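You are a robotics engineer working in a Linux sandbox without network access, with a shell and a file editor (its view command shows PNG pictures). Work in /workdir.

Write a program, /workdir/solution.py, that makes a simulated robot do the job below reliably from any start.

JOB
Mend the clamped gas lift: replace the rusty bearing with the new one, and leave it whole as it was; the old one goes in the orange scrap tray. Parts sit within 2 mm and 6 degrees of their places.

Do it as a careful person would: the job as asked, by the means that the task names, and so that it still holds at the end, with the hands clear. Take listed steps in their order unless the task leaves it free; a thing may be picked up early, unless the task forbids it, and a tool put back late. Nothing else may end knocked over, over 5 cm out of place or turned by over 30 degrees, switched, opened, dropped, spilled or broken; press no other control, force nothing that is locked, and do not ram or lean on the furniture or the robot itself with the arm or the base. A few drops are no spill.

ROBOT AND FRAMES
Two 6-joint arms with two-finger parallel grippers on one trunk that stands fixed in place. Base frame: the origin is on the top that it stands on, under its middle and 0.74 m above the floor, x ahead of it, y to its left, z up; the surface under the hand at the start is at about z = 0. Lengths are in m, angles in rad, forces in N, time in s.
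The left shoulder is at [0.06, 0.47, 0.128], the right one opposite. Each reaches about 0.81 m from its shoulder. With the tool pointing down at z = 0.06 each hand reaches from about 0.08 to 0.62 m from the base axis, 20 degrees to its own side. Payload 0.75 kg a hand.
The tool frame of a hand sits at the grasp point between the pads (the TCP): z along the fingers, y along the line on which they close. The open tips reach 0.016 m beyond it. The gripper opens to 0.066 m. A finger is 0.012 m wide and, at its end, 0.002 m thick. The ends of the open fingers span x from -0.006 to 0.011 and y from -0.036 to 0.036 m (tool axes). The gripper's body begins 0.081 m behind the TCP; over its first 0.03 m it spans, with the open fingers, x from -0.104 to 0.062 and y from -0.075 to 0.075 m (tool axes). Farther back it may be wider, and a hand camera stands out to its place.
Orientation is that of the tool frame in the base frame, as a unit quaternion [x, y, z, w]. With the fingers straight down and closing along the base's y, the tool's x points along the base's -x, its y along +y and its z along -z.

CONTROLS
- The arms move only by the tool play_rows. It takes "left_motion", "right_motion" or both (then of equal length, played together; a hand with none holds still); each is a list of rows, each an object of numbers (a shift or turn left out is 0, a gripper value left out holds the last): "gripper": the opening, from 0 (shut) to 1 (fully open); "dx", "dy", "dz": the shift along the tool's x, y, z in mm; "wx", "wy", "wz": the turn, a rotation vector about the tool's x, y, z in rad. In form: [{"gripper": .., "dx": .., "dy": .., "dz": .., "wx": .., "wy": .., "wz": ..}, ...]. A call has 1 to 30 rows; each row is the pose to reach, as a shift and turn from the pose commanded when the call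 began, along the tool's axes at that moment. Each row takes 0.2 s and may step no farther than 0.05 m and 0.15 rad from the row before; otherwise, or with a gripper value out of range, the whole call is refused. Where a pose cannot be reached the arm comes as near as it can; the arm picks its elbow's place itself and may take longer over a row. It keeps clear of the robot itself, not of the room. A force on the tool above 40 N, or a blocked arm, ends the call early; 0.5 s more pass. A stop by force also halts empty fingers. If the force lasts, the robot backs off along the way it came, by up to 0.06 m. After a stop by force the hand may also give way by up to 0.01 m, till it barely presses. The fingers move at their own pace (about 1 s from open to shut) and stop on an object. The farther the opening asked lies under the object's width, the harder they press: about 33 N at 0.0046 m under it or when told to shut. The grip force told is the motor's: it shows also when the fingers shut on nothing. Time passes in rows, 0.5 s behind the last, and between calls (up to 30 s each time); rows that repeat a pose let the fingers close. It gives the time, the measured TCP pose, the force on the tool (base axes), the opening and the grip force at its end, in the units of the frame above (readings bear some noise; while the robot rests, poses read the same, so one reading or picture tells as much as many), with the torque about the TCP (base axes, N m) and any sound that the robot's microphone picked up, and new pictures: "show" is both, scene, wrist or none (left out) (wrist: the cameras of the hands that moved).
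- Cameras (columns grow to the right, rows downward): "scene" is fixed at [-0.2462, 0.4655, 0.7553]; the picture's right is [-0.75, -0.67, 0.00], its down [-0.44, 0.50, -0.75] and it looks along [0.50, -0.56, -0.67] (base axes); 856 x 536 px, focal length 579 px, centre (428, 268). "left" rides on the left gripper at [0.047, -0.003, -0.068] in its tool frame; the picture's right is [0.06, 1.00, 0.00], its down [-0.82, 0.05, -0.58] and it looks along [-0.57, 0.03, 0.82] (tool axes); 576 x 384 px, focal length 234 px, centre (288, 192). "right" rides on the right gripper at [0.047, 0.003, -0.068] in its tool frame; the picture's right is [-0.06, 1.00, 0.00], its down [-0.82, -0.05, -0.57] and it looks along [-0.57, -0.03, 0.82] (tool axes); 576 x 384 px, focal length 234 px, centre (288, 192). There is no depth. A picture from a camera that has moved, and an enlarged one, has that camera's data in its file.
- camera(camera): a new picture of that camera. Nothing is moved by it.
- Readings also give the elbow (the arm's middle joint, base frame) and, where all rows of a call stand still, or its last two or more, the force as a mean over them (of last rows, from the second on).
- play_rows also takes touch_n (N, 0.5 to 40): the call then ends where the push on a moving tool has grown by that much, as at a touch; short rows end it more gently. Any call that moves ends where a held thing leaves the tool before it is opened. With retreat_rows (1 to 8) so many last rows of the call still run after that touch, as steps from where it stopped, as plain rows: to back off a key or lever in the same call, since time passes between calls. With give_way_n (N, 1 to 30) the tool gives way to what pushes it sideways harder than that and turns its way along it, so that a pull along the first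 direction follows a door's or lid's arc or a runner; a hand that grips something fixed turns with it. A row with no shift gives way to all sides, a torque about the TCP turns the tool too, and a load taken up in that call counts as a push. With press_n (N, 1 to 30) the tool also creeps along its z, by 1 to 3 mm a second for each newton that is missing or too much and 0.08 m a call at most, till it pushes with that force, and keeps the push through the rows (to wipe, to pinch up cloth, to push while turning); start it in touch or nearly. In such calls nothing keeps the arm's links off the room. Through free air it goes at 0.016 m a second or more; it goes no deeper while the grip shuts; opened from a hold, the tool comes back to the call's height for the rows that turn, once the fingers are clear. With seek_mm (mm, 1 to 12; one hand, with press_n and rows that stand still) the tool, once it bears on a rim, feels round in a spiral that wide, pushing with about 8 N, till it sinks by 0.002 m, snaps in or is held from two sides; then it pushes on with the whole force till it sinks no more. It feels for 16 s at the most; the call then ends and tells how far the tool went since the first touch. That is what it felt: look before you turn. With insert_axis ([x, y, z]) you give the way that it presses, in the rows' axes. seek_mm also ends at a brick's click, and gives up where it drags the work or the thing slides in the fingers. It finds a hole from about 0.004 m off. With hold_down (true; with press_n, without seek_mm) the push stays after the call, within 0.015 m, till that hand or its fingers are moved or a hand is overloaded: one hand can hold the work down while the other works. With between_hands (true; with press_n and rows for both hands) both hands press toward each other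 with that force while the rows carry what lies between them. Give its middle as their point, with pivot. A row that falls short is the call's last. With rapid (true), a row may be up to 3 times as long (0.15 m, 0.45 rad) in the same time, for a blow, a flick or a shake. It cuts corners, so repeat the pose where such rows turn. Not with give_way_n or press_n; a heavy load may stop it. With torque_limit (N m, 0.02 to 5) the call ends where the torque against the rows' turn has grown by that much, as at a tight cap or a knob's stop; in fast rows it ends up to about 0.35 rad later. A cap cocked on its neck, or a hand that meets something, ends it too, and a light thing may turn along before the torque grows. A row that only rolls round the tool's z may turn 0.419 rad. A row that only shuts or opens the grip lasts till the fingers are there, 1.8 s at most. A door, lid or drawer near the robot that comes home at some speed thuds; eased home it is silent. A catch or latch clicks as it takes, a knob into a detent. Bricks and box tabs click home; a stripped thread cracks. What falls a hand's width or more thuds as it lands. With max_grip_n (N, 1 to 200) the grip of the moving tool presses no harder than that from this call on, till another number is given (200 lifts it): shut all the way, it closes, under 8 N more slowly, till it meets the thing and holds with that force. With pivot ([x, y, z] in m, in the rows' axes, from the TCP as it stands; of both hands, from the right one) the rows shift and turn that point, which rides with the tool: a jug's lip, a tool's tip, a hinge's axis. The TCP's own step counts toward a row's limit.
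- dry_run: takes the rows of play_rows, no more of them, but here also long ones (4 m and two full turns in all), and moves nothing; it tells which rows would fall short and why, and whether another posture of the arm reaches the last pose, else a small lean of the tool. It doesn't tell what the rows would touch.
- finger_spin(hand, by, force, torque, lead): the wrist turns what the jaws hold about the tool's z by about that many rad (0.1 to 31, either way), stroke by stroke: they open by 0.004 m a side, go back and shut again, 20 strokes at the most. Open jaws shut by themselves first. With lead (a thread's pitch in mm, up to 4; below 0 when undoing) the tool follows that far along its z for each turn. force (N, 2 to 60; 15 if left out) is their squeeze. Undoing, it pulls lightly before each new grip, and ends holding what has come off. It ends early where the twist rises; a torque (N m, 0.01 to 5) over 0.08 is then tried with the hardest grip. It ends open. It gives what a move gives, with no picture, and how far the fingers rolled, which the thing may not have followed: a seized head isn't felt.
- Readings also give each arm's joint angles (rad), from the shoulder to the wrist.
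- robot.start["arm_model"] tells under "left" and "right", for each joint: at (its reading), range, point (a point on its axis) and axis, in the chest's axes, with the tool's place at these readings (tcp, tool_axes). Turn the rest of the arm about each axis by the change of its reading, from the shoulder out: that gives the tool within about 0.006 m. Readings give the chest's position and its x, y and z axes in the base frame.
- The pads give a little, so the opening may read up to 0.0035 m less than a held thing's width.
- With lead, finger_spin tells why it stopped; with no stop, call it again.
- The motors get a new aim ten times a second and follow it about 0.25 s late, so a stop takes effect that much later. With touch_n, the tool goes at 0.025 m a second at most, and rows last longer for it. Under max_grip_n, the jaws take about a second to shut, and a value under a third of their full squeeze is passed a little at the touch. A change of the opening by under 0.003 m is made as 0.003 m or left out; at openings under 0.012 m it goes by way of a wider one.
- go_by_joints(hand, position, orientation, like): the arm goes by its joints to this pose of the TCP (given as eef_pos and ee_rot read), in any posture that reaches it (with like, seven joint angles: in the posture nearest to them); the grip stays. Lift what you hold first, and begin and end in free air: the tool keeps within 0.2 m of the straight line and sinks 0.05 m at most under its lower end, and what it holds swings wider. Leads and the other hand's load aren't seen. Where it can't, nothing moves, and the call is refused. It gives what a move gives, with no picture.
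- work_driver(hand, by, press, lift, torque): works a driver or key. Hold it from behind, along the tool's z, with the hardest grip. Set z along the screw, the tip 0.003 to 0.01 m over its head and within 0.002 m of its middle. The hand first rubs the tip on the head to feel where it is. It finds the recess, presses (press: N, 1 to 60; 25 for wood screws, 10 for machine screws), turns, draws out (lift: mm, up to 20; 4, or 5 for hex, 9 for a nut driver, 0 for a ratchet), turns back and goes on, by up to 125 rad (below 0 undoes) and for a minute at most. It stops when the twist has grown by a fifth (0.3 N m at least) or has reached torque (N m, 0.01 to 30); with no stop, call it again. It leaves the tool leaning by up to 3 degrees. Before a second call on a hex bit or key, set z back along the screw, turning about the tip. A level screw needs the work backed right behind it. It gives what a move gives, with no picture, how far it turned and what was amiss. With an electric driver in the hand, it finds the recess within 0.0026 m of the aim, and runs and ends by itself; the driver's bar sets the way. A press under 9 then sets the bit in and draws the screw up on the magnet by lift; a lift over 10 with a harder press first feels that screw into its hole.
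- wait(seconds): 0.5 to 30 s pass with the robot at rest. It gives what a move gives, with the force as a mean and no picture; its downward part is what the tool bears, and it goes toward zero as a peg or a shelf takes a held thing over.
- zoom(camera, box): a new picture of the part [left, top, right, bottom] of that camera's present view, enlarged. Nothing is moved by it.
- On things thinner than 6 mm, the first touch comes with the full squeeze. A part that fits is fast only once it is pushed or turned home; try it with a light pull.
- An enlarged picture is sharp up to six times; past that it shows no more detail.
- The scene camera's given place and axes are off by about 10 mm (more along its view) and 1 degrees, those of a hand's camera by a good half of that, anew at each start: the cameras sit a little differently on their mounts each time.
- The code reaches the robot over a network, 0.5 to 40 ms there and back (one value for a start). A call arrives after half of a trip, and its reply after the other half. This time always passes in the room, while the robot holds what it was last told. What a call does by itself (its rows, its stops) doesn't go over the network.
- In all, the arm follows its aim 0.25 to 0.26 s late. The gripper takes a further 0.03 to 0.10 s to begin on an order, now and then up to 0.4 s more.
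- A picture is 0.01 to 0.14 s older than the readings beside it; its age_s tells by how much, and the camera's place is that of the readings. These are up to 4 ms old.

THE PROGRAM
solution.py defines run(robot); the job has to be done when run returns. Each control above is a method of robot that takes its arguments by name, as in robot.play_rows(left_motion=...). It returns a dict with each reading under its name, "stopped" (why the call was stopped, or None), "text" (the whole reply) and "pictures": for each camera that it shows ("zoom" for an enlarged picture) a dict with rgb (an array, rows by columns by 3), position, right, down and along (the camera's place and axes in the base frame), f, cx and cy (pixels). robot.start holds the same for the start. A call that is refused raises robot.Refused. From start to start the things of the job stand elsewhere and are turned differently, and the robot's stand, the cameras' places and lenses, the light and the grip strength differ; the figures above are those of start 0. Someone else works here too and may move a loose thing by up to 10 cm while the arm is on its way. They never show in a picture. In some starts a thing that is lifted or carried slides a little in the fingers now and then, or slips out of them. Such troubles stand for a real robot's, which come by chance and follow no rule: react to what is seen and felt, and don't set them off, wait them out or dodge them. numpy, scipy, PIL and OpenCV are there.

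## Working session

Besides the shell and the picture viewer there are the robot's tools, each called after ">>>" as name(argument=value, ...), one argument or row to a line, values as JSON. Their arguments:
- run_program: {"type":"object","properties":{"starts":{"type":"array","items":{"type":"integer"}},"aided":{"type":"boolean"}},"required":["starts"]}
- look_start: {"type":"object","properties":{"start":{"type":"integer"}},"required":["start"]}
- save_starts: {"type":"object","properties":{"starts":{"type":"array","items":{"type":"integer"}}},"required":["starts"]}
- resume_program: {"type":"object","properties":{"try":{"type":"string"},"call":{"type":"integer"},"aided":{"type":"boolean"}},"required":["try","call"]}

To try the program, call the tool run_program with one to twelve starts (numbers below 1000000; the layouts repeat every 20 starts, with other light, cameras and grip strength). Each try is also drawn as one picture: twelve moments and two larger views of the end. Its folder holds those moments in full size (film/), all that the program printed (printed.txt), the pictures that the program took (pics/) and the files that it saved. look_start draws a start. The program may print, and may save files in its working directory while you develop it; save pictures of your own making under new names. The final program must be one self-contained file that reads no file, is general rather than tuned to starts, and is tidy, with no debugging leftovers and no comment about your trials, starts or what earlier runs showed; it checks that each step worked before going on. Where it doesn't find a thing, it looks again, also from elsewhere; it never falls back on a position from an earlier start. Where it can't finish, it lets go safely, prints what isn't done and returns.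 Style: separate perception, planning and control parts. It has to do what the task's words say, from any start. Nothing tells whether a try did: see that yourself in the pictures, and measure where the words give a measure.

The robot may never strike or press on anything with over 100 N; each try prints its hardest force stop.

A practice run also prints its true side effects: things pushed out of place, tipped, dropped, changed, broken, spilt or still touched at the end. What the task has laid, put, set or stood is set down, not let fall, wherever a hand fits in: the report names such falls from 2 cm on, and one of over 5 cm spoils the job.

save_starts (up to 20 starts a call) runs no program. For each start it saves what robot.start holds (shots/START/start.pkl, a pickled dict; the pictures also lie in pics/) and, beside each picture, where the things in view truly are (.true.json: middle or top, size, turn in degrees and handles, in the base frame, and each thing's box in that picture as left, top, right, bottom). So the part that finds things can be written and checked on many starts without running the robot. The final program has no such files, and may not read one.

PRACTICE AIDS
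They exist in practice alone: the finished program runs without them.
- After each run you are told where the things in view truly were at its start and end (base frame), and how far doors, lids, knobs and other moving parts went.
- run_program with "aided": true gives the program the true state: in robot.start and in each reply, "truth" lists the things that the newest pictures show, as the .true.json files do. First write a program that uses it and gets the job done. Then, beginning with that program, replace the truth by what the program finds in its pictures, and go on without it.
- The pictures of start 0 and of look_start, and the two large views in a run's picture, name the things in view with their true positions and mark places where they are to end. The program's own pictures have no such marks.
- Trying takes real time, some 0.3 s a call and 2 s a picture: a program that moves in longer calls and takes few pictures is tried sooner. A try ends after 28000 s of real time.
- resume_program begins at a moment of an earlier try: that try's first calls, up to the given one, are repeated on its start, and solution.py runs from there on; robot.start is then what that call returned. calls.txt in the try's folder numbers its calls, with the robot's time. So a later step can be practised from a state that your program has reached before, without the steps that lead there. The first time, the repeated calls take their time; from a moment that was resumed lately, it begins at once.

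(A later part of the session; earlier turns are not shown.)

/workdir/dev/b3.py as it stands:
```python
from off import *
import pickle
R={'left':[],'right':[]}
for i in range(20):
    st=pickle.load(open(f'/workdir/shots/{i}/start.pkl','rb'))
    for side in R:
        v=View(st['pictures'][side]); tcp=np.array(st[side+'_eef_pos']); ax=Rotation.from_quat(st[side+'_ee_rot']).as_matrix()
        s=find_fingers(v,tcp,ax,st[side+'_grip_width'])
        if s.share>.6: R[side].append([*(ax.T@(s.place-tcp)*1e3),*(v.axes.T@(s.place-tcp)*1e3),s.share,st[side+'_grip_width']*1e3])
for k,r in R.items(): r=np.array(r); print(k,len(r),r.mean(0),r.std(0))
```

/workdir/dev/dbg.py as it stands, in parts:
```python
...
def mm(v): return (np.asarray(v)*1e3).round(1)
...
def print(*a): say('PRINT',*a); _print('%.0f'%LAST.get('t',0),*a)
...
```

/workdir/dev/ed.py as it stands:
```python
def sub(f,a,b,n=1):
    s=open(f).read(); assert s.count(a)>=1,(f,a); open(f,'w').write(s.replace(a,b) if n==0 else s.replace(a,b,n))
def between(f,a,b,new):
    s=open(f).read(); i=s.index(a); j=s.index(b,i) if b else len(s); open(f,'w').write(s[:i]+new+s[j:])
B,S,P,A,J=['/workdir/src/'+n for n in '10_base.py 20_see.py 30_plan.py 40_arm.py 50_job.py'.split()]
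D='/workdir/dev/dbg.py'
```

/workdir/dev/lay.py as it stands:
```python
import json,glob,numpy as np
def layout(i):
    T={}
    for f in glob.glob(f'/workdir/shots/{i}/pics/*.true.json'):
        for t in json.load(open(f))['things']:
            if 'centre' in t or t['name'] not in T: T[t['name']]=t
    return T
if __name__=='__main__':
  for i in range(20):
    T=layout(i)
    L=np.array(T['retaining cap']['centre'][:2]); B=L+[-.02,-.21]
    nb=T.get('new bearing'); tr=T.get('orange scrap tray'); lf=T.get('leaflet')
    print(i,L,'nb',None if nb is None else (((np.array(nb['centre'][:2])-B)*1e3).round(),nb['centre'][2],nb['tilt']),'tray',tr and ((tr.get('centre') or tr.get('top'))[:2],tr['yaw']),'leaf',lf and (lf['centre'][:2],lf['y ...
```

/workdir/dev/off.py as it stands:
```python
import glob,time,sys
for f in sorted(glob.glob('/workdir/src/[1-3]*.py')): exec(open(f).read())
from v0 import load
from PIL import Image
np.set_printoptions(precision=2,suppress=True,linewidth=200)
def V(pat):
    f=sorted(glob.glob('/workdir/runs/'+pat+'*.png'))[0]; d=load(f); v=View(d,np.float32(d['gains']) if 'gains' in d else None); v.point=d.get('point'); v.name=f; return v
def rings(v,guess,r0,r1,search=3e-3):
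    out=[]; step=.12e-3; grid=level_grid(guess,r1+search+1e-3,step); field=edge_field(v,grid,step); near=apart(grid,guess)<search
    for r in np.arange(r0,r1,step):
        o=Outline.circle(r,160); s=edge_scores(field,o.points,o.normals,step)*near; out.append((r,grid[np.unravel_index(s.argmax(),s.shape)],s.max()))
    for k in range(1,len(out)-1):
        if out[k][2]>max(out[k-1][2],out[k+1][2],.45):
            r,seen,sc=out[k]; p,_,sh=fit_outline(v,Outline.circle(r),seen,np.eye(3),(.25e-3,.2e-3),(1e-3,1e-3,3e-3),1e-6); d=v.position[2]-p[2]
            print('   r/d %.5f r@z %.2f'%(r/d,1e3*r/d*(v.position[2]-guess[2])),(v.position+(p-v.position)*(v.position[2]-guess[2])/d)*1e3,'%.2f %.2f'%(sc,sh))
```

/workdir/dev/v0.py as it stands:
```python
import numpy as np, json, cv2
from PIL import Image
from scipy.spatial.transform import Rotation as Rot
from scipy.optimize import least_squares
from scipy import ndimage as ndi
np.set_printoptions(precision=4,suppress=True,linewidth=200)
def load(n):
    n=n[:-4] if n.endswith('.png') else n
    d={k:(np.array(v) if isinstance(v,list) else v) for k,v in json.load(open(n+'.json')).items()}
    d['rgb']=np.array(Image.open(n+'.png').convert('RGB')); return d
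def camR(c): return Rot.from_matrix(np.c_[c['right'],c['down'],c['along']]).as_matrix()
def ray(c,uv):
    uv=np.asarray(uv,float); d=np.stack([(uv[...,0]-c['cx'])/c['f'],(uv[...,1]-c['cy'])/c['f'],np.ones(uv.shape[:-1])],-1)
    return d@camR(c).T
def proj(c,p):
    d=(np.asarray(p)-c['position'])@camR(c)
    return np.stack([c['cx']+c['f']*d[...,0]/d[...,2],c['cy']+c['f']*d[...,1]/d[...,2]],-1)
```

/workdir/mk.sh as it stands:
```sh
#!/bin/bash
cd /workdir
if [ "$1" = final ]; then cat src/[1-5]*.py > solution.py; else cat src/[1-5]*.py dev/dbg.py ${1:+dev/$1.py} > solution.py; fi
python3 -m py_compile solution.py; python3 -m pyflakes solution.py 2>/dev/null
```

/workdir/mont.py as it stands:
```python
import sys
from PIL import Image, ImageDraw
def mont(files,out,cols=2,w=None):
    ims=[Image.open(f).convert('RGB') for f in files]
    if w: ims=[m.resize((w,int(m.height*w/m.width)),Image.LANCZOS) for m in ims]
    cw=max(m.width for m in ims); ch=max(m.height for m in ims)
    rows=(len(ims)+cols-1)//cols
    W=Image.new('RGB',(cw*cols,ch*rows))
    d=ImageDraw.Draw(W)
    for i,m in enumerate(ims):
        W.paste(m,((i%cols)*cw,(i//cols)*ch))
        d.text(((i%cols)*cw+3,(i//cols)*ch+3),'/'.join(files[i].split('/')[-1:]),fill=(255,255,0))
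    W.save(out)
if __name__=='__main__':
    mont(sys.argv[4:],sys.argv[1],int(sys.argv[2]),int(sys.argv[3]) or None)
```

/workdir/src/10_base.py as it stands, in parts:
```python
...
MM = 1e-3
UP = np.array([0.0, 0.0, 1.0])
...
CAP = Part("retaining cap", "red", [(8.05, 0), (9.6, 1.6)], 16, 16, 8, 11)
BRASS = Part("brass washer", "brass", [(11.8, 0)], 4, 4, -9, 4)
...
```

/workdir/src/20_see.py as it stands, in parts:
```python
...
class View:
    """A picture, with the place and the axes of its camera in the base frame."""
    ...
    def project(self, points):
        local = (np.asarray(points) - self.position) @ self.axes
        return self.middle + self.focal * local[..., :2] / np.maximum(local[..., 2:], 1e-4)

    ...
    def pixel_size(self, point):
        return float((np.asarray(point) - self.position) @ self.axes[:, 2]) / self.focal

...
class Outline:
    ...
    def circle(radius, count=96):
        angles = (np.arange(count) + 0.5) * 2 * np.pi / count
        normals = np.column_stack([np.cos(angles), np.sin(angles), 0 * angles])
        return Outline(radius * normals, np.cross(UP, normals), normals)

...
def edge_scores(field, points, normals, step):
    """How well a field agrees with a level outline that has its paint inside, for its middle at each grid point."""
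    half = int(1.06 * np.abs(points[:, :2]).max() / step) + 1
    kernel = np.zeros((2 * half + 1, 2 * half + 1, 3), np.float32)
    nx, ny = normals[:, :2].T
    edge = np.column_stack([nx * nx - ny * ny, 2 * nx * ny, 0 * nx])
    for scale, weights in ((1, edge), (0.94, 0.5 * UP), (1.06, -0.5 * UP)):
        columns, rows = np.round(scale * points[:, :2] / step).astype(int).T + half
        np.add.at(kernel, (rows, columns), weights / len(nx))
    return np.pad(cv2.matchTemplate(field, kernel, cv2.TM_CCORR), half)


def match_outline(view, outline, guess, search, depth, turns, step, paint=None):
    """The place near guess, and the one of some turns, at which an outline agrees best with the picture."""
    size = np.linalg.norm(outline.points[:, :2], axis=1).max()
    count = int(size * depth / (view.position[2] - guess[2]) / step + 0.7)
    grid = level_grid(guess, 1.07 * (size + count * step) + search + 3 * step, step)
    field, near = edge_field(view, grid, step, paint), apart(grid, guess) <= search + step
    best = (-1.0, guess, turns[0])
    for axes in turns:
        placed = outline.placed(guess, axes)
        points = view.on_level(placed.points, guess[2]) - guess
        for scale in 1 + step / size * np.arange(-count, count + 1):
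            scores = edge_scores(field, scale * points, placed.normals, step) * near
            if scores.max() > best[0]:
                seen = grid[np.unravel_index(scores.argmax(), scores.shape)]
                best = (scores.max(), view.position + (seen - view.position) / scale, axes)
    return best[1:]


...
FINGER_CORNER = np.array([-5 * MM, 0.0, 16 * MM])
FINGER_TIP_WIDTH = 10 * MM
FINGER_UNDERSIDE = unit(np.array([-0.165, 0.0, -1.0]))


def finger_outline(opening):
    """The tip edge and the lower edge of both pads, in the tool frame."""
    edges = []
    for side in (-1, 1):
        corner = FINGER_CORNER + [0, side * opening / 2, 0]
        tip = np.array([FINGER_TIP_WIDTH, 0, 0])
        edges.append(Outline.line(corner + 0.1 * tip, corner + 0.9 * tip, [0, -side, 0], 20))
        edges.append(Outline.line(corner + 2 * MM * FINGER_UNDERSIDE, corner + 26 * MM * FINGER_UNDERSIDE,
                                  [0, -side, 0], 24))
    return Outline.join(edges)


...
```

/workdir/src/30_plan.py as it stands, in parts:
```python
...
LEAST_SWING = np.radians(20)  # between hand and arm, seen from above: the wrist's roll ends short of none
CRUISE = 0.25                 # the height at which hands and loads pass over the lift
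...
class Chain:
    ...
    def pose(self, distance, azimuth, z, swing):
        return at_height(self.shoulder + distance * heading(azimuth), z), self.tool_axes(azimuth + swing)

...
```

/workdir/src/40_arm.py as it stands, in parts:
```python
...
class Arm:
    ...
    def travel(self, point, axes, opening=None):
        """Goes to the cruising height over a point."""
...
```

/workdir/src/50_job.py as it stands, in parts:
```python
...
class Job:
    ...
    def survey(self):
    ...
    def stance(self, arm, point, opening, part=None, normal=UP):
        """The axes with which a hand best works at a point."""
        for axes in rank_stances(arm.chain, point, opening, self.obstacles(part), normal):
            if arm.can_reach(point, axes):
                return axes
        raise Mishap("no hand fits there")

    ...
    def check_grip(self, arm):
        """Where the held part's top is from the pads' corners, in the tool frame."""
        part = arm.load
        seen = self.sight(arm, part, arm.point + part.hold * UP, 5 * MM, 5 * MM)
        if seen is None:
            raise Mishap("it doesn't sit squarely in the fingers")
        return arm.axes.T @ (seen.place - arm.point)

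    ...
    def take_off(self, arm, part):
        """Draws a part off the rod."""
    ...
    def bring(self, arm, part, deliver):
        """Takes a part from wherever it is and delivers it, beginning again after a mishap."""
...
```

```bash
cd /workdir/dev && python3 - <<'E'
from ed import *
sub(S,"FINGER_TIP_WIDTH = 10 * MM\n","FINGER_TIP_WIDTH = 10 * MM\nPAD_THICKNESS = MM\n")
sub(S,"[0, side * opening / 2, 0]","[0, side * (opening / 2 + PAD_THICKNESS), 0]")
sub(S,"(0.94, 0.5 * UP), (1.06, -0.5 * UP)","(0.97, 0.6 * UP), (1.03, -0.6 * UP)")
sub(S,"1.06 * np.abs","1.03 * np.abs")
sub(S,"1.07 * (size","1.04 * (size")
E
python3 b3.py; python3 b2.py 017 | grep -v "search\|pick_up"
cat > e11.py <<'E'

def _run(robot):
    job=Job(robot); arm=job.right
    job.survey()
    job.bring(arm,CAP,job.lay_aside)
    job.take_off(arm,BRASS)
    tip=job.tips[arm]; axes=arm.chain.stance(tip); far=arm.chain.pose(0.35,0,CRUISE,LEAST_SWING)
    for k in range(4):
        for p,a in (far,(tip,axes)):
            arm.travel(p,a); print('held',mm(job.check_grip(arm)),mm(arm.opening))
E
cd ..; ./mk.sh e11
```

```text
left 20 [ 0.58 -0.96  0.29 -0.92 -0.69 -0.13  1.   65.98] [5.98 3.11 5.98 3.21 3.39 7.71 0.01 0.08]
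right 20 [ 2.96  1.07  0.87  0.89 -2.97 -1.02  1.   65.98] [4.5  3.1  6.17 3.11 4.02 6.48 0.01 0.08]
017_start0 062_thread_thrust thrust guess z 207.1 old [253.5  40.5 202.4] 0.0 0.75 new [253.77  40.54 203.81] 0 0.70 1.00
017_start0 063_thread_thrust thrust guess z 172.9 old [252.1  40.4 179.5] 0.0 0.59 new [252.06  40.36 179.52] 0 0.59 1.00
017_start1 019_grasp_brass brass guess z 197.5 old [ 297.8 -103.   199.2] 0.0 0.98 new [ 297.67 -102.94  200.51] 0 0.66 1.00
017_start2 019_grasp_brass brass guess z 192.0 old [249.  -51.1 193.4] 0.0 0.95 new [248.96 -50.93 194.94] 0 0.71 1.00
017_start2 028_grasp_thrust thrust guess z 177.0 old [249.8 -50.9 186.5] 0.0 0.3 new [249.79 -50.92 186.2 ] 0 0.28 1.00
017_start2 029_grasp_thrust thrust guess z 177.0 old [244.9 -52.8 184.6] 0.0 0.48 new [244.55 -52.23 183.7 ] 0 0.45 0.99
017_start2 030_grasp_thrust thrust guess z 177.0 old [244.8 -52.7 185. ] 0.0 0.5 new [249.66 -50.53 184.22] 0 0.34 1.00
017_start2 031_grasp_thrust thrust guess z 177.0 old [249.2 -51.  187.5] 0.0 0.38 new [249.06 -51.09 190.41] 0 0.42 1.00
017_start2 032_grasp_thrust thrust guess z 177.0 old [244.9 -53.1 183.4] 0.0 0.46 new [244.72 -53.27 183.9 ] 0 0.46 1.00
017_start3 057_thread_new new guess z 177.7 old [293.8   3.7 184.8] 0.0 0.94 new [293.54   4.04 179.26] 0 0.79 0.61
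retaining 12 [1. 1.]
brass 20 [0.48 0.01]
outer 9 [0.86 0.67]
cushion 9 [0.8 1. ]
thrust 21 [0.28 0.99]
rusty 6 [0.82 0.88]
new 17 [0.79 0.59]
```

>>> run_program(
  starts=[1,2,21,22],
  aided=true,
)

```text
start 1: the program ran to its end; ended at 132 s after 85 calls; force stops 0; side effects: none; picture: runs/018_start1/film.png
truly, at the start (base frame, m): new bearing middle [0.284, -0.262, 0.01], turned -87.0 degrees; outer tube middle [0.3, -0.1, 0.133], turned -90.0 degrees; brass washer middle [0.3, -0.1, 0.196], turned -90.0 degrees; retaining cap middle [0.3, -0.1, 0.207], turned -90.0 degrees; orange scrap tray top [0.225, 0.099, 0.004], turned -59.0 degrees; leaflet middle [0.552, -0.043, 0.133], turned -72.0 degrees
truly, at the end (base frame, m): new bearing middle [0.284, -0.262, 0.01], turned -87.0 degrees; outer tube middle [0.3, -0.1, 0.133], turned -90.0 degrees; brass washer middle [0.341, -0.312, 0.002], turned -48.0 degrees; retaining cap middle [0.416, -0.462, 0.008], turned -146.0 degrees; orange scrap tray top [0.225, 0.099, 0.004], turned -59.0 degrees; leaflet middle [0.552, -0.043, 0.133], turned -72.0 degrees
104 held [ 4.8  0.2 -5.6] 21.0
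109 held [ 4.8  0.2 -5.7] 21.0
114 held [ 4.8  0.2 -5.6] 21.0
119 held [ 4.8  0.2 -5.7] 21.0
124 held [ 4.7  0.2 -5.7] 21.0
128 held [ 4.8  0.3 -5.8] 21.0
132 EXC  ], opening)
    ~~~~~~~~~^^^^^^^^^^^^^^^^^^^^^^^^^^^^^^^^^^
  File "solution.py", line 701, in play
    raise Mishap(trouble)
<run_path>.Mishap: stopped in row 13 (right hand): the held thing left the tool; the commanded pose is now the measured one

132 END cpu 3

start 2: the program ran to its end; ended at 143 s after 87 calls; force stops 0; side effects: gl washer is still touched; picture: runs/018_start2/film.png
truly, at the start (base frame, m): new bearing middle [0.205, -0.21, 0.022], turned -90.0 degrees; outer tube middle [0.25, -0.05, 0.133], turned -90.0 degrees; brass washer middle [0.25, -0.05, 0.196], turned -90.0 degrees; retaining cap middle [0.25, -0.05, 0.207], turned -90.0 degrees; orange scrap tray top [0.203, 0.181, 0.004], turned -62.0 degrees; orange scrap tray middle [0.203, 0.181, 0.014], turned -62.0 degrees
truly, at the end (base frame, m): new bearing middle [0.205, -0.21, 0.022], turned -90.0 degrees; outer tube middle [0.25, -0.05, 0.133], turned -93.0 degrees; brass washer middle [0.251, -0.051, 0.255], turned -94.0 degrees; orange scrap tray top [0.203, 0.181, 0.004], turned -62.0 degrees; leaflet middle [0.477, -0.002, 0.133], turned -98.0 degrees; orange scrap tray middle [0.203, 0.181, 0.014], turned -62.0 degrees
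106 held [ 4.7  0.1 -5.6] 22.6
111 held [ 4.8  0.1 -5.8] 22.6
116 held [ 4.7  0.1 -5.7] 22.6
122 held [ 4.8  0.1 -5.8] 22.6
127 held [ 4.7  0.1 -5.7] 22.6
132 held [ 3.9  0.1 -4.9] 22.6
137 held [ 4.6  0.1 -5.7] 22.6
143 held [ 3.8  0.1 -4.9] 22.6
143 END cpu 4

start 21: the program ran to its end; ended at 133 s after 83 calls; force stops 0; side effects: gl washer is still touched; picture: runs/018_start21/film.png
truly, at the start (base frame, m): new bearing middle [0.284, -0.262, 0.01], turned -87.0 degrees; outer tube middle [0.3, -0.1, 0.133], turned -90.0 degrees; brass washer middle [0.3, -0.1, 0.196], turned -90.0 degrees; retaining cap middle [0.3, -0.1, 0.207], turned -90.0 degrees; orange scrap tray top [0.225, 0.099, 0.004], turned -59.0 degrees
truly, at the end (base frame, m): new bearing middle [0.284, -0.262, 0.01], turned -87.0 degrees; thrust washer middle [0.3, -0.1, 0.181], turned -90.0 degrees; cushion ring middle [0.3, -0.1, 0.187], turned -90.0 degrees; outer tube middle [0.3, -0.1, 0.133], turned -90.0 degrees; brass washer middle [0.299, -0.1, 0.247], turned -80.0 degrees; retaining cap middle [0.415, -0.463, 0.008], turned -146.0 degrees; orange scrap tray top [0.225, 0.099, 0.004], turned -59.0 degrees; leaflet middle [0.552, -0.043, 0.133], turned -72.0 degrees; orange scrap tray middle [0.225, 0.099, 0.014], turned -59.0 degrees
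100 held [ 4.1 -0.1 -6. ] 21.1
105 held [ 3.9 -0.  -5.9] 21.1
110 held [ 4.1 -0.1 -6.1] 21.1
114 held [ 3.7  0.2 -5.4] 21.1
119 held [ 4.  -0.1 -6.1] 21.1
124 held [ 4.2 -0.1 -6.5] 21.1
129 held [ 4.  -0.1 -6.1] 21.1
133 held [ 3.6  0.1 -5.6] 21.1
133 END cpu 4

start 22: the program ran to its end; ended at 135 s after 82 calls; force stops 0; side effects: gl washer is still touched; picture: runs/018_start22/film.png
truly, at the start (base frame, m): new bearing middle [0.205, -0.21, 0.022], turned -90.0 degrees; outer tube middle [0.25, -0.05, 0.133], turned -90.0 degrees; brass washer middle [0.25, -0.05, 0.196], turned -90.0 degrees; retaining cap middle [0.25, -0.05, 0.207], turned -90.0 degrees; orange scrap tray top [0.203, 0.181, 0.004], turned -62.0 degrees; leaflet middle [0.477, -0.002, 0.133], turned -98.0 degrees
truly, at the end (base frame, m): new bearing middle [0.205, -0.21, 0.022], turned -90.0 degrees; outer tube middle [0.25, -0.05, 0.133], turned -90.0 degrees; brass washer middle [0.25, -0.051, 0.256], turned -92.0 degrees; orange scrap tray top [0.203, 0.181, 0.004], turned -62.0 degrees; leaflet middle [0.477, -0.002, 0.133], turned -98.0 degrees; orange scrap tray middle [0.203, 0.181, 0.014], turned -62.0 degrees
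99 held [ 3.6  0.1 -7. ] 22.8
104 held [ 3.7  0.1 -7.1] 22.8
109 held [ 3.6  0.1 -7. ] 22.8
115 held [ 2.6  0.2 -5.8] 22.8
120 held [ 3.6  0.1 -7. ] 22.8
125 held [ 2.6  0.1 -5.9] 22.8
130 held [ 3.5  0.1 -7.1] 22.8
136 held [ 3.6  0.1 -7.2] 22.8
136 END cpu 4
```

```bash
cd /workdir/dev && python3 - <<'E'
from ed import *
sub(S,"PAD_THICKNESS = MM","PAD_THICKNESS = 0.5 * MM")
E
cat > e11.py <<'E'

def _run(robot):
    job=Job(robot); arm=job.right
    job.survey()
    job.take_off(arm,CAP)
    tip=job.tips[arm]; axes=arm.chain.stance(tip); far=arm.chain.pose(0.35,0,CRUISE,LEAST_SWING)
    last=job.check_grip(arm); print('held',mm(last),mm(arm.opening))
    for k in range(7):
        for p,a in (far,(tip,axes)):
            arm.travel(p,a); h=job.check_grip(arm)
            if np.abs(h-last).max()>0.8*MM: print('held',mm(h),mm(arm.opening))
            last=h
E
cd ..; ./mk.sh e11
```

```text
(no output)
```

>>> run_program(
  starts=[0,1,5,6,7,8,10,11],
)

```text
start 0: the program ran to its end; ended at 143 s after 74 calls; force stops 0; side effects: gl clip is still touched; picture: runs/019_start0/film.png
truly, at the start (base frame, m): new bearing middle [0.23, -0.131, 0.01], turned -106.0 degrees; outer tube middle [0.25, 0.05, 0.133], turned -90.0 degrees; brass washer middle [0.25, 0.05, 0.196], turned -90.0 degrees; retaining cap middle [0.25, 0.05, 0.207], turned -90.0 degrees; orange scrap tray top [0.119, 0.151, 0.004], turned -100.0 degrees; leaflet middle [0.475, -0.024, 0.133], turned -74.0 degrees; orange scrap tray middle [0.119, 0.151, 0.014], turned -100.0 degrees
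truly, at the end (base frame, m): new bearing middle [0.23, -0.131, 0.01], turned -106.0 degrees; outer tube middle [0.25, 0.05, 0.133], turned -90.0 degrees; brass washer middle [0.25, 0.05, 0.196], turned -90.0 degrees; retaining cap middle [0.251, 0.049, 0.262], turned -90.0 degrees; orange scrap tray top [0.119, 0.151, 0.004], turned -100.0 degrees; leaflet middle [0.475, -0.024, 0.133], turned -74.0 degrees; orange scrap tray middle [0.119, 0.151, 0.014], turned -100.0 degrees
58 held [ 6.   0.  -8.9] 17.3
143 END cpu 4

start 1: the program ran to its end; ended at 54 s after 42 calls; force stops 0; side effects: none; picture: runs/019_start1/film.png
truly, at the start (base frame, m): new bearing middle [0.284, -0.262, 0.01], turned -87.0 degrees; outer tube middle [0.3, -0.1, 0.133], turned -90.0 degrees; brass washer middle [0.3, -0.1, 0.196], turned -90.0 degrees; retaining cap middle [0.3, -0.1, 0.207], turned -90.0 degrees; orange scrap tray top [0.225, 0.099, 0.004], turned -59.0 degrees; leaflet middle [0.552, -0.043, 0.133], turned -72.0 degrees
truly, at the end (base frame, m): new bearing middle [0.284, -0.262, 0.01], turned -87.0 degrees; outer tube middle [0.3, -0.1, 0.133], turned -90.0 degrees; brass washer middle [0.3, -0.1, 0.196], turned -90.0 degrees; retaining cap middle [0.428, -0.69, 0.008], turned -63.0 degrees; orange scrap tray top [0.225, 0.099, 0.004], turned -59.0 degrees
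49 held [ 7.   0.  -9.8] 17.8
54 EXC  ], opening)
    ~~~~~~~~~^^^^^^^^^^^^^^^^^^^^^^^^^^^^^^^^^^
  File "solution.py", line 701, in play
    raise Mishap(trouble)
<run_path>.Mishap: stopped in row 19 (right hand): the held thing left the tool; the commanded pose is now the measured one

54 END cpu 3

start 5: the program ran to its end; ended at 124 s after 72 calls; force stops 0; side effects: gl clip is still touched; picture: runs/019_start5/film.png
truly, at the start (base frame, m): new bearing middle [0.29, -0.227, 0.01], turned -79.0 degrees; outer tube middle [0.3, -0.05, 0.133], turned -90.0 degrees; brass washer middle [0.3, -0.05, 0.196], turned -90.0 degrees; retaining cap middle [0.3, -0.05, 0.207], turned -90.0 degrees; orange scrap tray top [0.198, 0.138, 0.004], turned -59.0 degrees; leaflet middle [0.522, -0.037, 0.133], turned -73.0 degrees
truly, at the end (base frame, m): new bearing middle [0.29, -0.227, 0.01], turned -79.0 degrees; outer tube middle [0.3, -0.05, 0.133], turned -90.0 degrees; brass washer middle [0.3, -0.05, 0.196], turned -90.0 degrees; retaining cap middle [0.299, -0.048, 0.252], turned -92.0 degrees; orange scrap tray top [0.198, 0.138, 0.004], turned -59.0 degrees; leaflet middle [0.522, -0.037, 0.133], turned -73.0 degrees; orange scrap tray middle [0.198, 0.138, 0.014], turned -59.0 degrees
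53 held [ 5.9 -0.2 -7.6] 17.6
124 END cpu 4

start 6: the program ran to its end; ended at 129 s after 69 calls; force stops 0; side effects: gl clip is still touched; picture: runs/019_start6/film.png
truly, at the start (base frame, m): new bearing middle [0.283, -0.155, 0.01], turned -91.0 degrees; outer tube middle [0.3, 0.0, 0.133], turned -90.0 degrees; brass washer middle [0.3, 0.0, 0.196], turned -90.0 degrees; retaining cap middle [0.3, 0.0, 0.207], turned -90.0 degrees; orange scrap tray top [0.285, 0.257, 0.004], turned -117.0 degrees; orange scrap tray middle [0.285, 0.257, 0.014], turned -117.0 degrees; leaflet middle [0.55, 0.12, 0.133], turned -102.0 degrees
truly, at the end (base frame, m): new bearing middle [0.283, -0.155, 0.01], turned -91.0 degrees; outer tube middle [0.3, 0.0, 0.133], turned -90.0 degrees; brass washer middle [0.3, 0.0, 0.196], turned -90.0 degrees; retaining cap middle [0.301, -0.002, 0.258], turned -93.0 degrees; orange scrap tray top [0.285, 0.257, 0.004], turned -117.0 degrees; leaflet middle [0.55, 0.12, 0.133], turned -102.0 degrees; orange scrap tray middle [0.285, 0.257, 0.014], turned -117.0 degrees
52 held [ 6.1 -0.2 -8.8] 17.7
129 END cpu 4

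start 7: the program ran to its end; ended at 113 s after 66 calls; force stops 0; side effects: gl clip is still touched; picture: runs/019_start7/film.png
truly, at the start (base frame, m): new bearing middle [0.229, -0.306, 0.01], turned -103.0 degrees; outer tube middle [0.25, -0.1, 0.133], turned -90.0 degrees; brass washer middle [0.25, -0.1, 0.196], turned -90.0 degrees; retaining cap middle [0.25, -0.1, 0.207], turned -90.0 degrees; orange scrap tray top [0.203, 0.033, 0.004], turned -97.0 degrees
truly, at the end (base frame, m): new bearing middle [0.229, -0.306, 0.01], turned -103.0 degrees; outer tube middle [0.25, -0.1, 0.133], turned -90.0 degrees; brass washer middle [0.25, -0.1, 0.196], turned -90.0 degrees; retaining cap middle [0.25, -0.101, 0.253], turned -92.0 degrees; orange scrap tray top [0.203, 0.033, 0.004], turned -97.0 degrees; orange scrap tray middle [0.203, 0.033, 0.014], turned -97.0 degrees; leaflet middle [0.444, 0.041, 0.133], turned -103.0 degrees
47 held [ 6.1 -0.1 -9.1] 17.6
113 END cpu 4

start 8: the program ran to its end; ended at 117 s after 68 calls; force stops 0; side effects: gl clip is still touched; picture: runs/019_start8/film.png
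truly, at the start (base frame, m): new bearing middle [0.228, -0.312, 0.01], turned -87.0 degrees; outer tube middle [0.25, -0.1, 0.133], turned -90.0 degrees; brass washer middle [0.25, -0.1, 0.196], turned -90.0 degrees; retaining cap middle [0.25, -0.1, 0.207], turned -90.0 degrees; orange scrap tray top [0.279, 0.156, 0.004], turned -102.0 degrees; leaflet middle [0.5, -0.134, 0.133], turned -81.0 degrees
truly, at the end (base frame, m): new bearing middle [0.228, -0.312, 0.01], turned -87.0 degrees; outer tube middle [0.25, -0.1, 0.133], turned -90.0 degrees; retaining cap middle [0.251, -0.099, 0.252], turned -91.0 degrees; leaflet middle [0.5, -0.134, 0.133], turned -81.0 degrees; orange scrap tray middle [0.279, 0.156, 0.014], turned -102.0 degrees
49 held [ 7.5 -0.1 -9.7] 17.6
117 END cpu 4

start 10: the program ran to its end; ended at 133 s after 74 calls; force stops 0; side effects: gl clip is still touched; picture: runs/019_start10/film.png
truly, at the start (base frame, m): new bearing middle [0.273, -0.175, 0.01], turned -72.0 degrees; outer tube middle [0.3, 0.0, 0.133], turned -90.0 degrees; brass washer middle [0.3, 0.0, 0.196], turned -90.0 degrees; retaining cap middle [0.3, 0.0, 0.207], turned -90.0 degrees; orange scrap tray top [0.271, 0.154, 0.004], turned -123.0 degrees; orange scrap tray middle [0.271, 0.154, 0.014], turned -123.0 degrees
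truly, at the end (base frame, m): new bearing middle [0.273, -0.175, 0.01], turned -72.0 degrees; outer tube middle [0.3, 0.0, 0.133], turned -90.0 degrees; brass washer middle [0.3, 0.0, 0.196], turned -90.0 degrees; retaining cap middle [0.3, -0.003, 0.258], turned -96.0 degrees; orange scrap tray top [0.271, 0.154, 0.004], turned -123.0 degrees; orange scrap tray middle [0.271, 0.154, 0.014], turned -123.0 degrees; leaflet middle [0.554, 0.076, 0.133], turned -104.0 degrees
57 held [ 5.5  0.2 -8.2] 17.5
95 held [ 4.   0.2 -7.6] 17.5
133 END cpu 4

start 11: the program ran to its end; ended at 112 s after 70 calls; force stops 0; side effects: gl clip is still touched; picture: runs/019_start11/film.png
truly, at the start (base frame, m): new bearing middle [0.284, -0.3, 0.01], turned -84.0 degrees; outer tube middle [0.3, -0.1, 0.133], turned -90.0 degrees; brass washer middle [0.3, -0.1, 0.196], turned -90.0 degrees; retaining cap middle [0.3, -0.1, 0.207], turned -90.0 degrees; orange scrap tray top [0.158, 0.138, 0.004], turned -105.0 degrees; leaflet middle [0.546, -0.022, 0.133], turned -90.0 degrees
truly, at the end (base frame, m): new bearing middle [0.284, -0.3, 0.01], turned -84.0 degrees; outer tube middle [0.3, -0.1, 0.133], turned -90.0 degrees; brass washer middle [0.3, -0.1, 0.196], turned -90.0 degrees; retaining cap middle [0.299, -0.099, 0.252], turned -104.0 degrees; orange scrap tray top [0.158, 0.138, 0.004], turned -105.0 degrees; leaflet middle [0.546, -0.022, 0.133], turned -90.0 degrees; orange scrap tray middle [0.158, 0.138, 0.014], turned -105.0 degrees
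47 held [ 7.8 -0.1 -9.7] 18.2
75 held [ 6.6 -0.1 -7.5] 17.5
112 held [ 5.  -0.1 -5.7] 17.5
112 END cpu 4
```

```bash
cd /workdir && python3 mont.py m.png 2 800 shots/9/pics/000_scene.png runs/017_start0/008_survey.png runs/017_start0/015_survey.png runs/017_start0/009_survey.png; python3 dev/lay.py
```

```text
0 [0.25 0.05] nb (array([ 0., 29.]), 0.01, 0) tray ([0.119, 0.151], -100.0) leaf ([0.475, -0.024], -74.0)
1 [ 0.3 -0.1] nb (array([ 4., 48.]), 0.01, 0) tray ([0.225, 0.099], -59.0) leaf ([0.552, -0.043], -72.0)
2 [ 0.25 -0.05] nb (array([-25.,  50.]), 0.022, 0) tray ([0.203, 0.181], -62.0) leaf None
3 [0.3 0. ] nb (array([7., 4.]), 0.015, 30) tray ([0.316, 0.17], -65.0) leaf None
4 [ 0.3  -0.05] nb (array([-25.,  50.]), 0.022, 0) tray ([0.184, 0.046], -64.0) leaf None
5 [ 0.3  -0.05] nb (array([10., 33.]), 0.01, 0) tray ([0.198, 0.138], -59.0) leaf ([0.522, -0.037], -73.0)
6 [0.3 0. ] nb (array([ 3., 55.]), 0.01, 0) tray ([0.285, 0.257], -117.0) leaf ([0.55, 0.12], -102.0)
7 [ 0.25 -0.1 ] nb (array([-1.,  4.]), 0.01, 0) tray ([0.203, 0.033], -97.0) leaf None
8 [ 0.25 -0.1 ] nb (array([-2., -2.]), 0.01, 0) tray ([0.279, 0.156], -102.0) leaf ([0.5, -0.134], -81.0)
9 [ 0.25 -0.1 ] nb (array([-23.,  25.]), 0.01, 0) tray ([0.202, 0.073], -118.0) leaf ([0.427, -0.147], -88.0)
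10 [0.3 0. ] nb (array([-7., 35.]), 0.01, 0) tray ([0.271, 0.154], -123.0) leaf None
11 [ 0.3 -0.1] nb (array([ 4., 10.]), 0.01, 0) tray ([0.158, 0.138], -105.0) leaf ([0.546, -0.022], -90.0)
12 [0.3 0. ] nb (array([-24.,  26.]), 0.01, 0) tray ([0.216, 0.164], -57.0) leaf ([0.482, -0.006], -81.0)
13 [0.3 0. ] nb (array([ 3., 10.]), 0.01, 0) tray ([0.29, 0.212], -113.0) leaf ([0.529, 0.119], -87.0)
14 [0.2 0. ] nb (array([ 9., 36.]), 0.01, 0) tray ([0.226, 0.132], -103.0) leaf None
15 [ 0.3 -0.1] nb (array([-25.,  50.]), 0.022, 0) tray ([0.213, 0.058], -79.0) leaf ([0.523, -0.142], -108.0)
16 [ 0.3  -0.05] nb (array([-10.,  33.]), 0.01, 0) tray ([0.224, 0.063], -115.0) leaf None
17 [0.3 0. ] nb (array([3., 7.]), 0.01, 0) tray ([0.164, 0.195], -86.0) leaf None
18 [0.3 0. ] nb (array([-25.,  29.]), 0.01, 0) tray ([0.176, 0.133], -81.0) leaf None
19 [0.3 0. ] nb (array([5., 3.]), 0.01, 0) tray ([0.302, 0.194], -64.0) leaf ([0.576, 0.034], -96.0)
```

View /workdir/m.png

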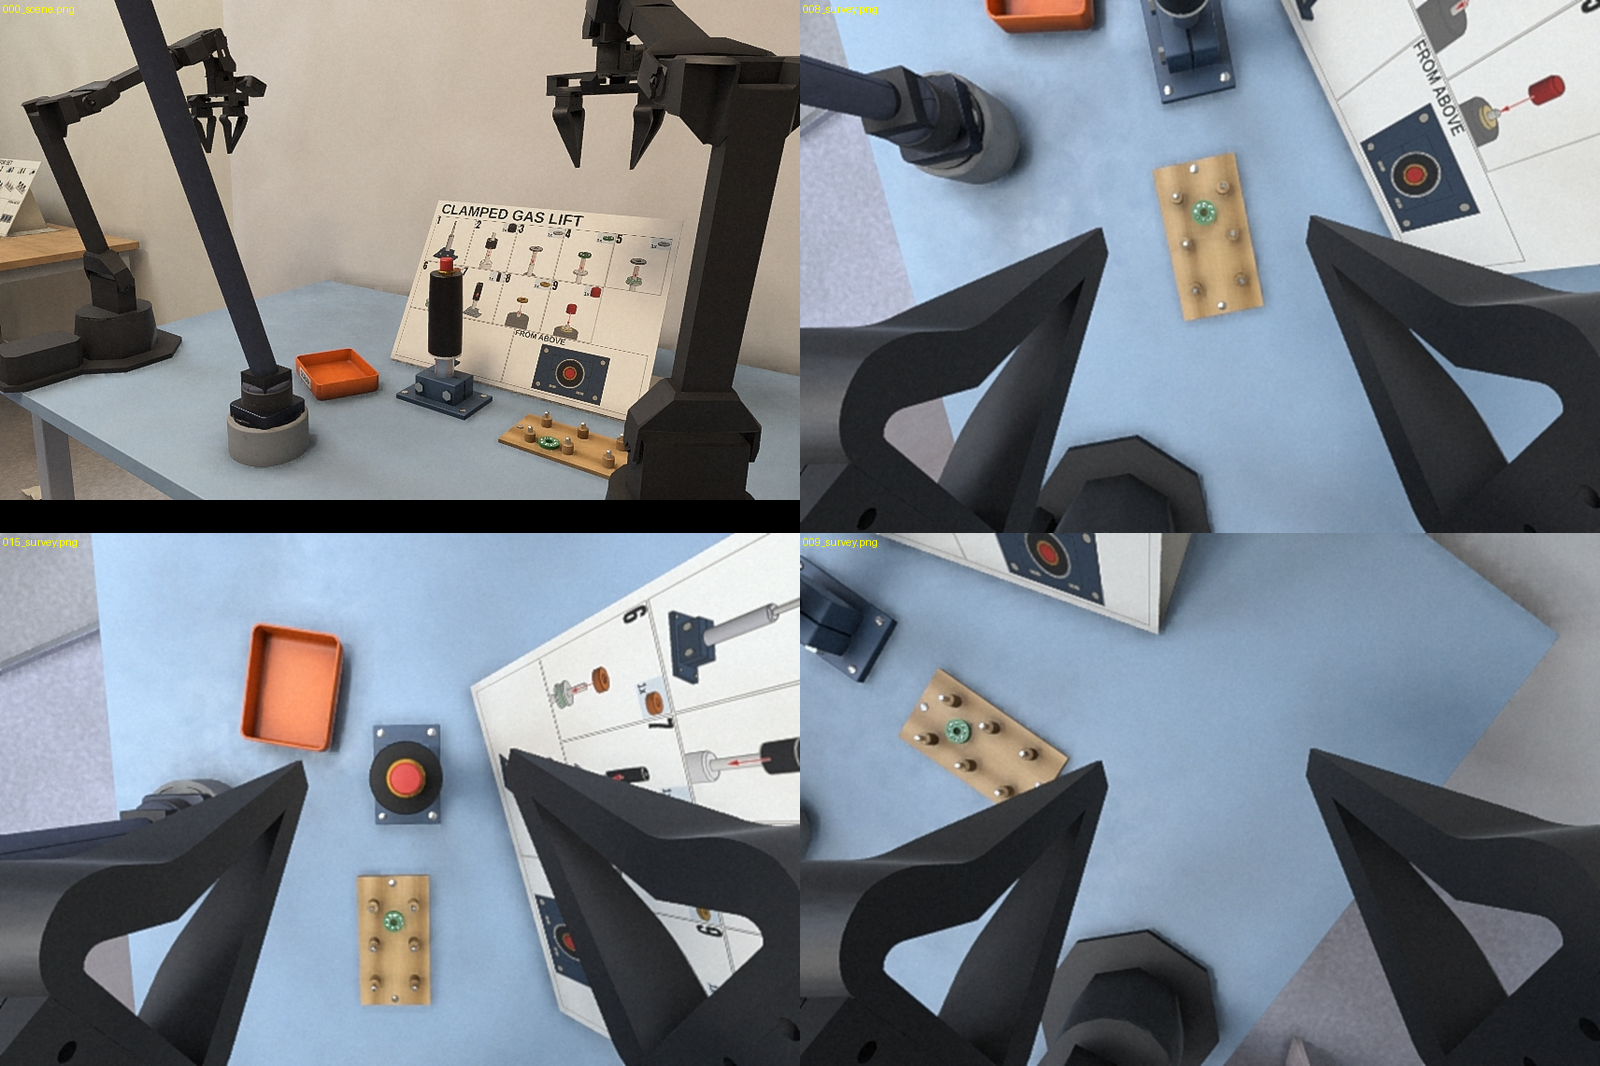

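```bash
cd /workdir/dev && cat > b4.py <<'E'
from off import *
import pickle
out=[]
for i,side in ((9,'right'),(9,'left'),(0,'right'),(5,'left'),(3,'right'),(12,'left')):
    st=pickle.load(open(f'/workdir/shots/{i}/start.pkl','rb')); v=View(st['pictures']['scene'])
    tcp=np.array(st[side+'_eef_pos']); ax=Rotation.from_quat(st[side+'_ee_rot']).as_matrix()
    c=v.project(tcp+ax@[-.02,0,-.07]); h=0.17/v.pixel_size(tcp); k=260/h
    im=cv2.warpAffine((255*(v.rgb/255)**.55).astype('u1'),np.array([[k,0,260-k*c[0]],[0,k,260-k*c[1]]]),(520,520),flags=cv2.INTER_CUBIC)
    P=[(-.104,-.075),(-.104,.075),(.062,.075),(.062,-.075)]
    q=(v.project([tcp+ax@[x,y,-.081] for x,y in P])-c)*k+260
    cv2.polylines(im,[q.astype(np.int32)],True,(255,0,0),1); cv2.circle(im,tuple(((v.project(tcp+ax@[.047,0,-.068])-c)*k+260).astype(int)),4,(0,255,0),1)
    out.append(im)
Image.fromarray(np.vstack([np.hstack(out[:3]),np.hstack(out[3:])])).save('../m.png')
E
python3 b4.py
```

```text
(no output)
```

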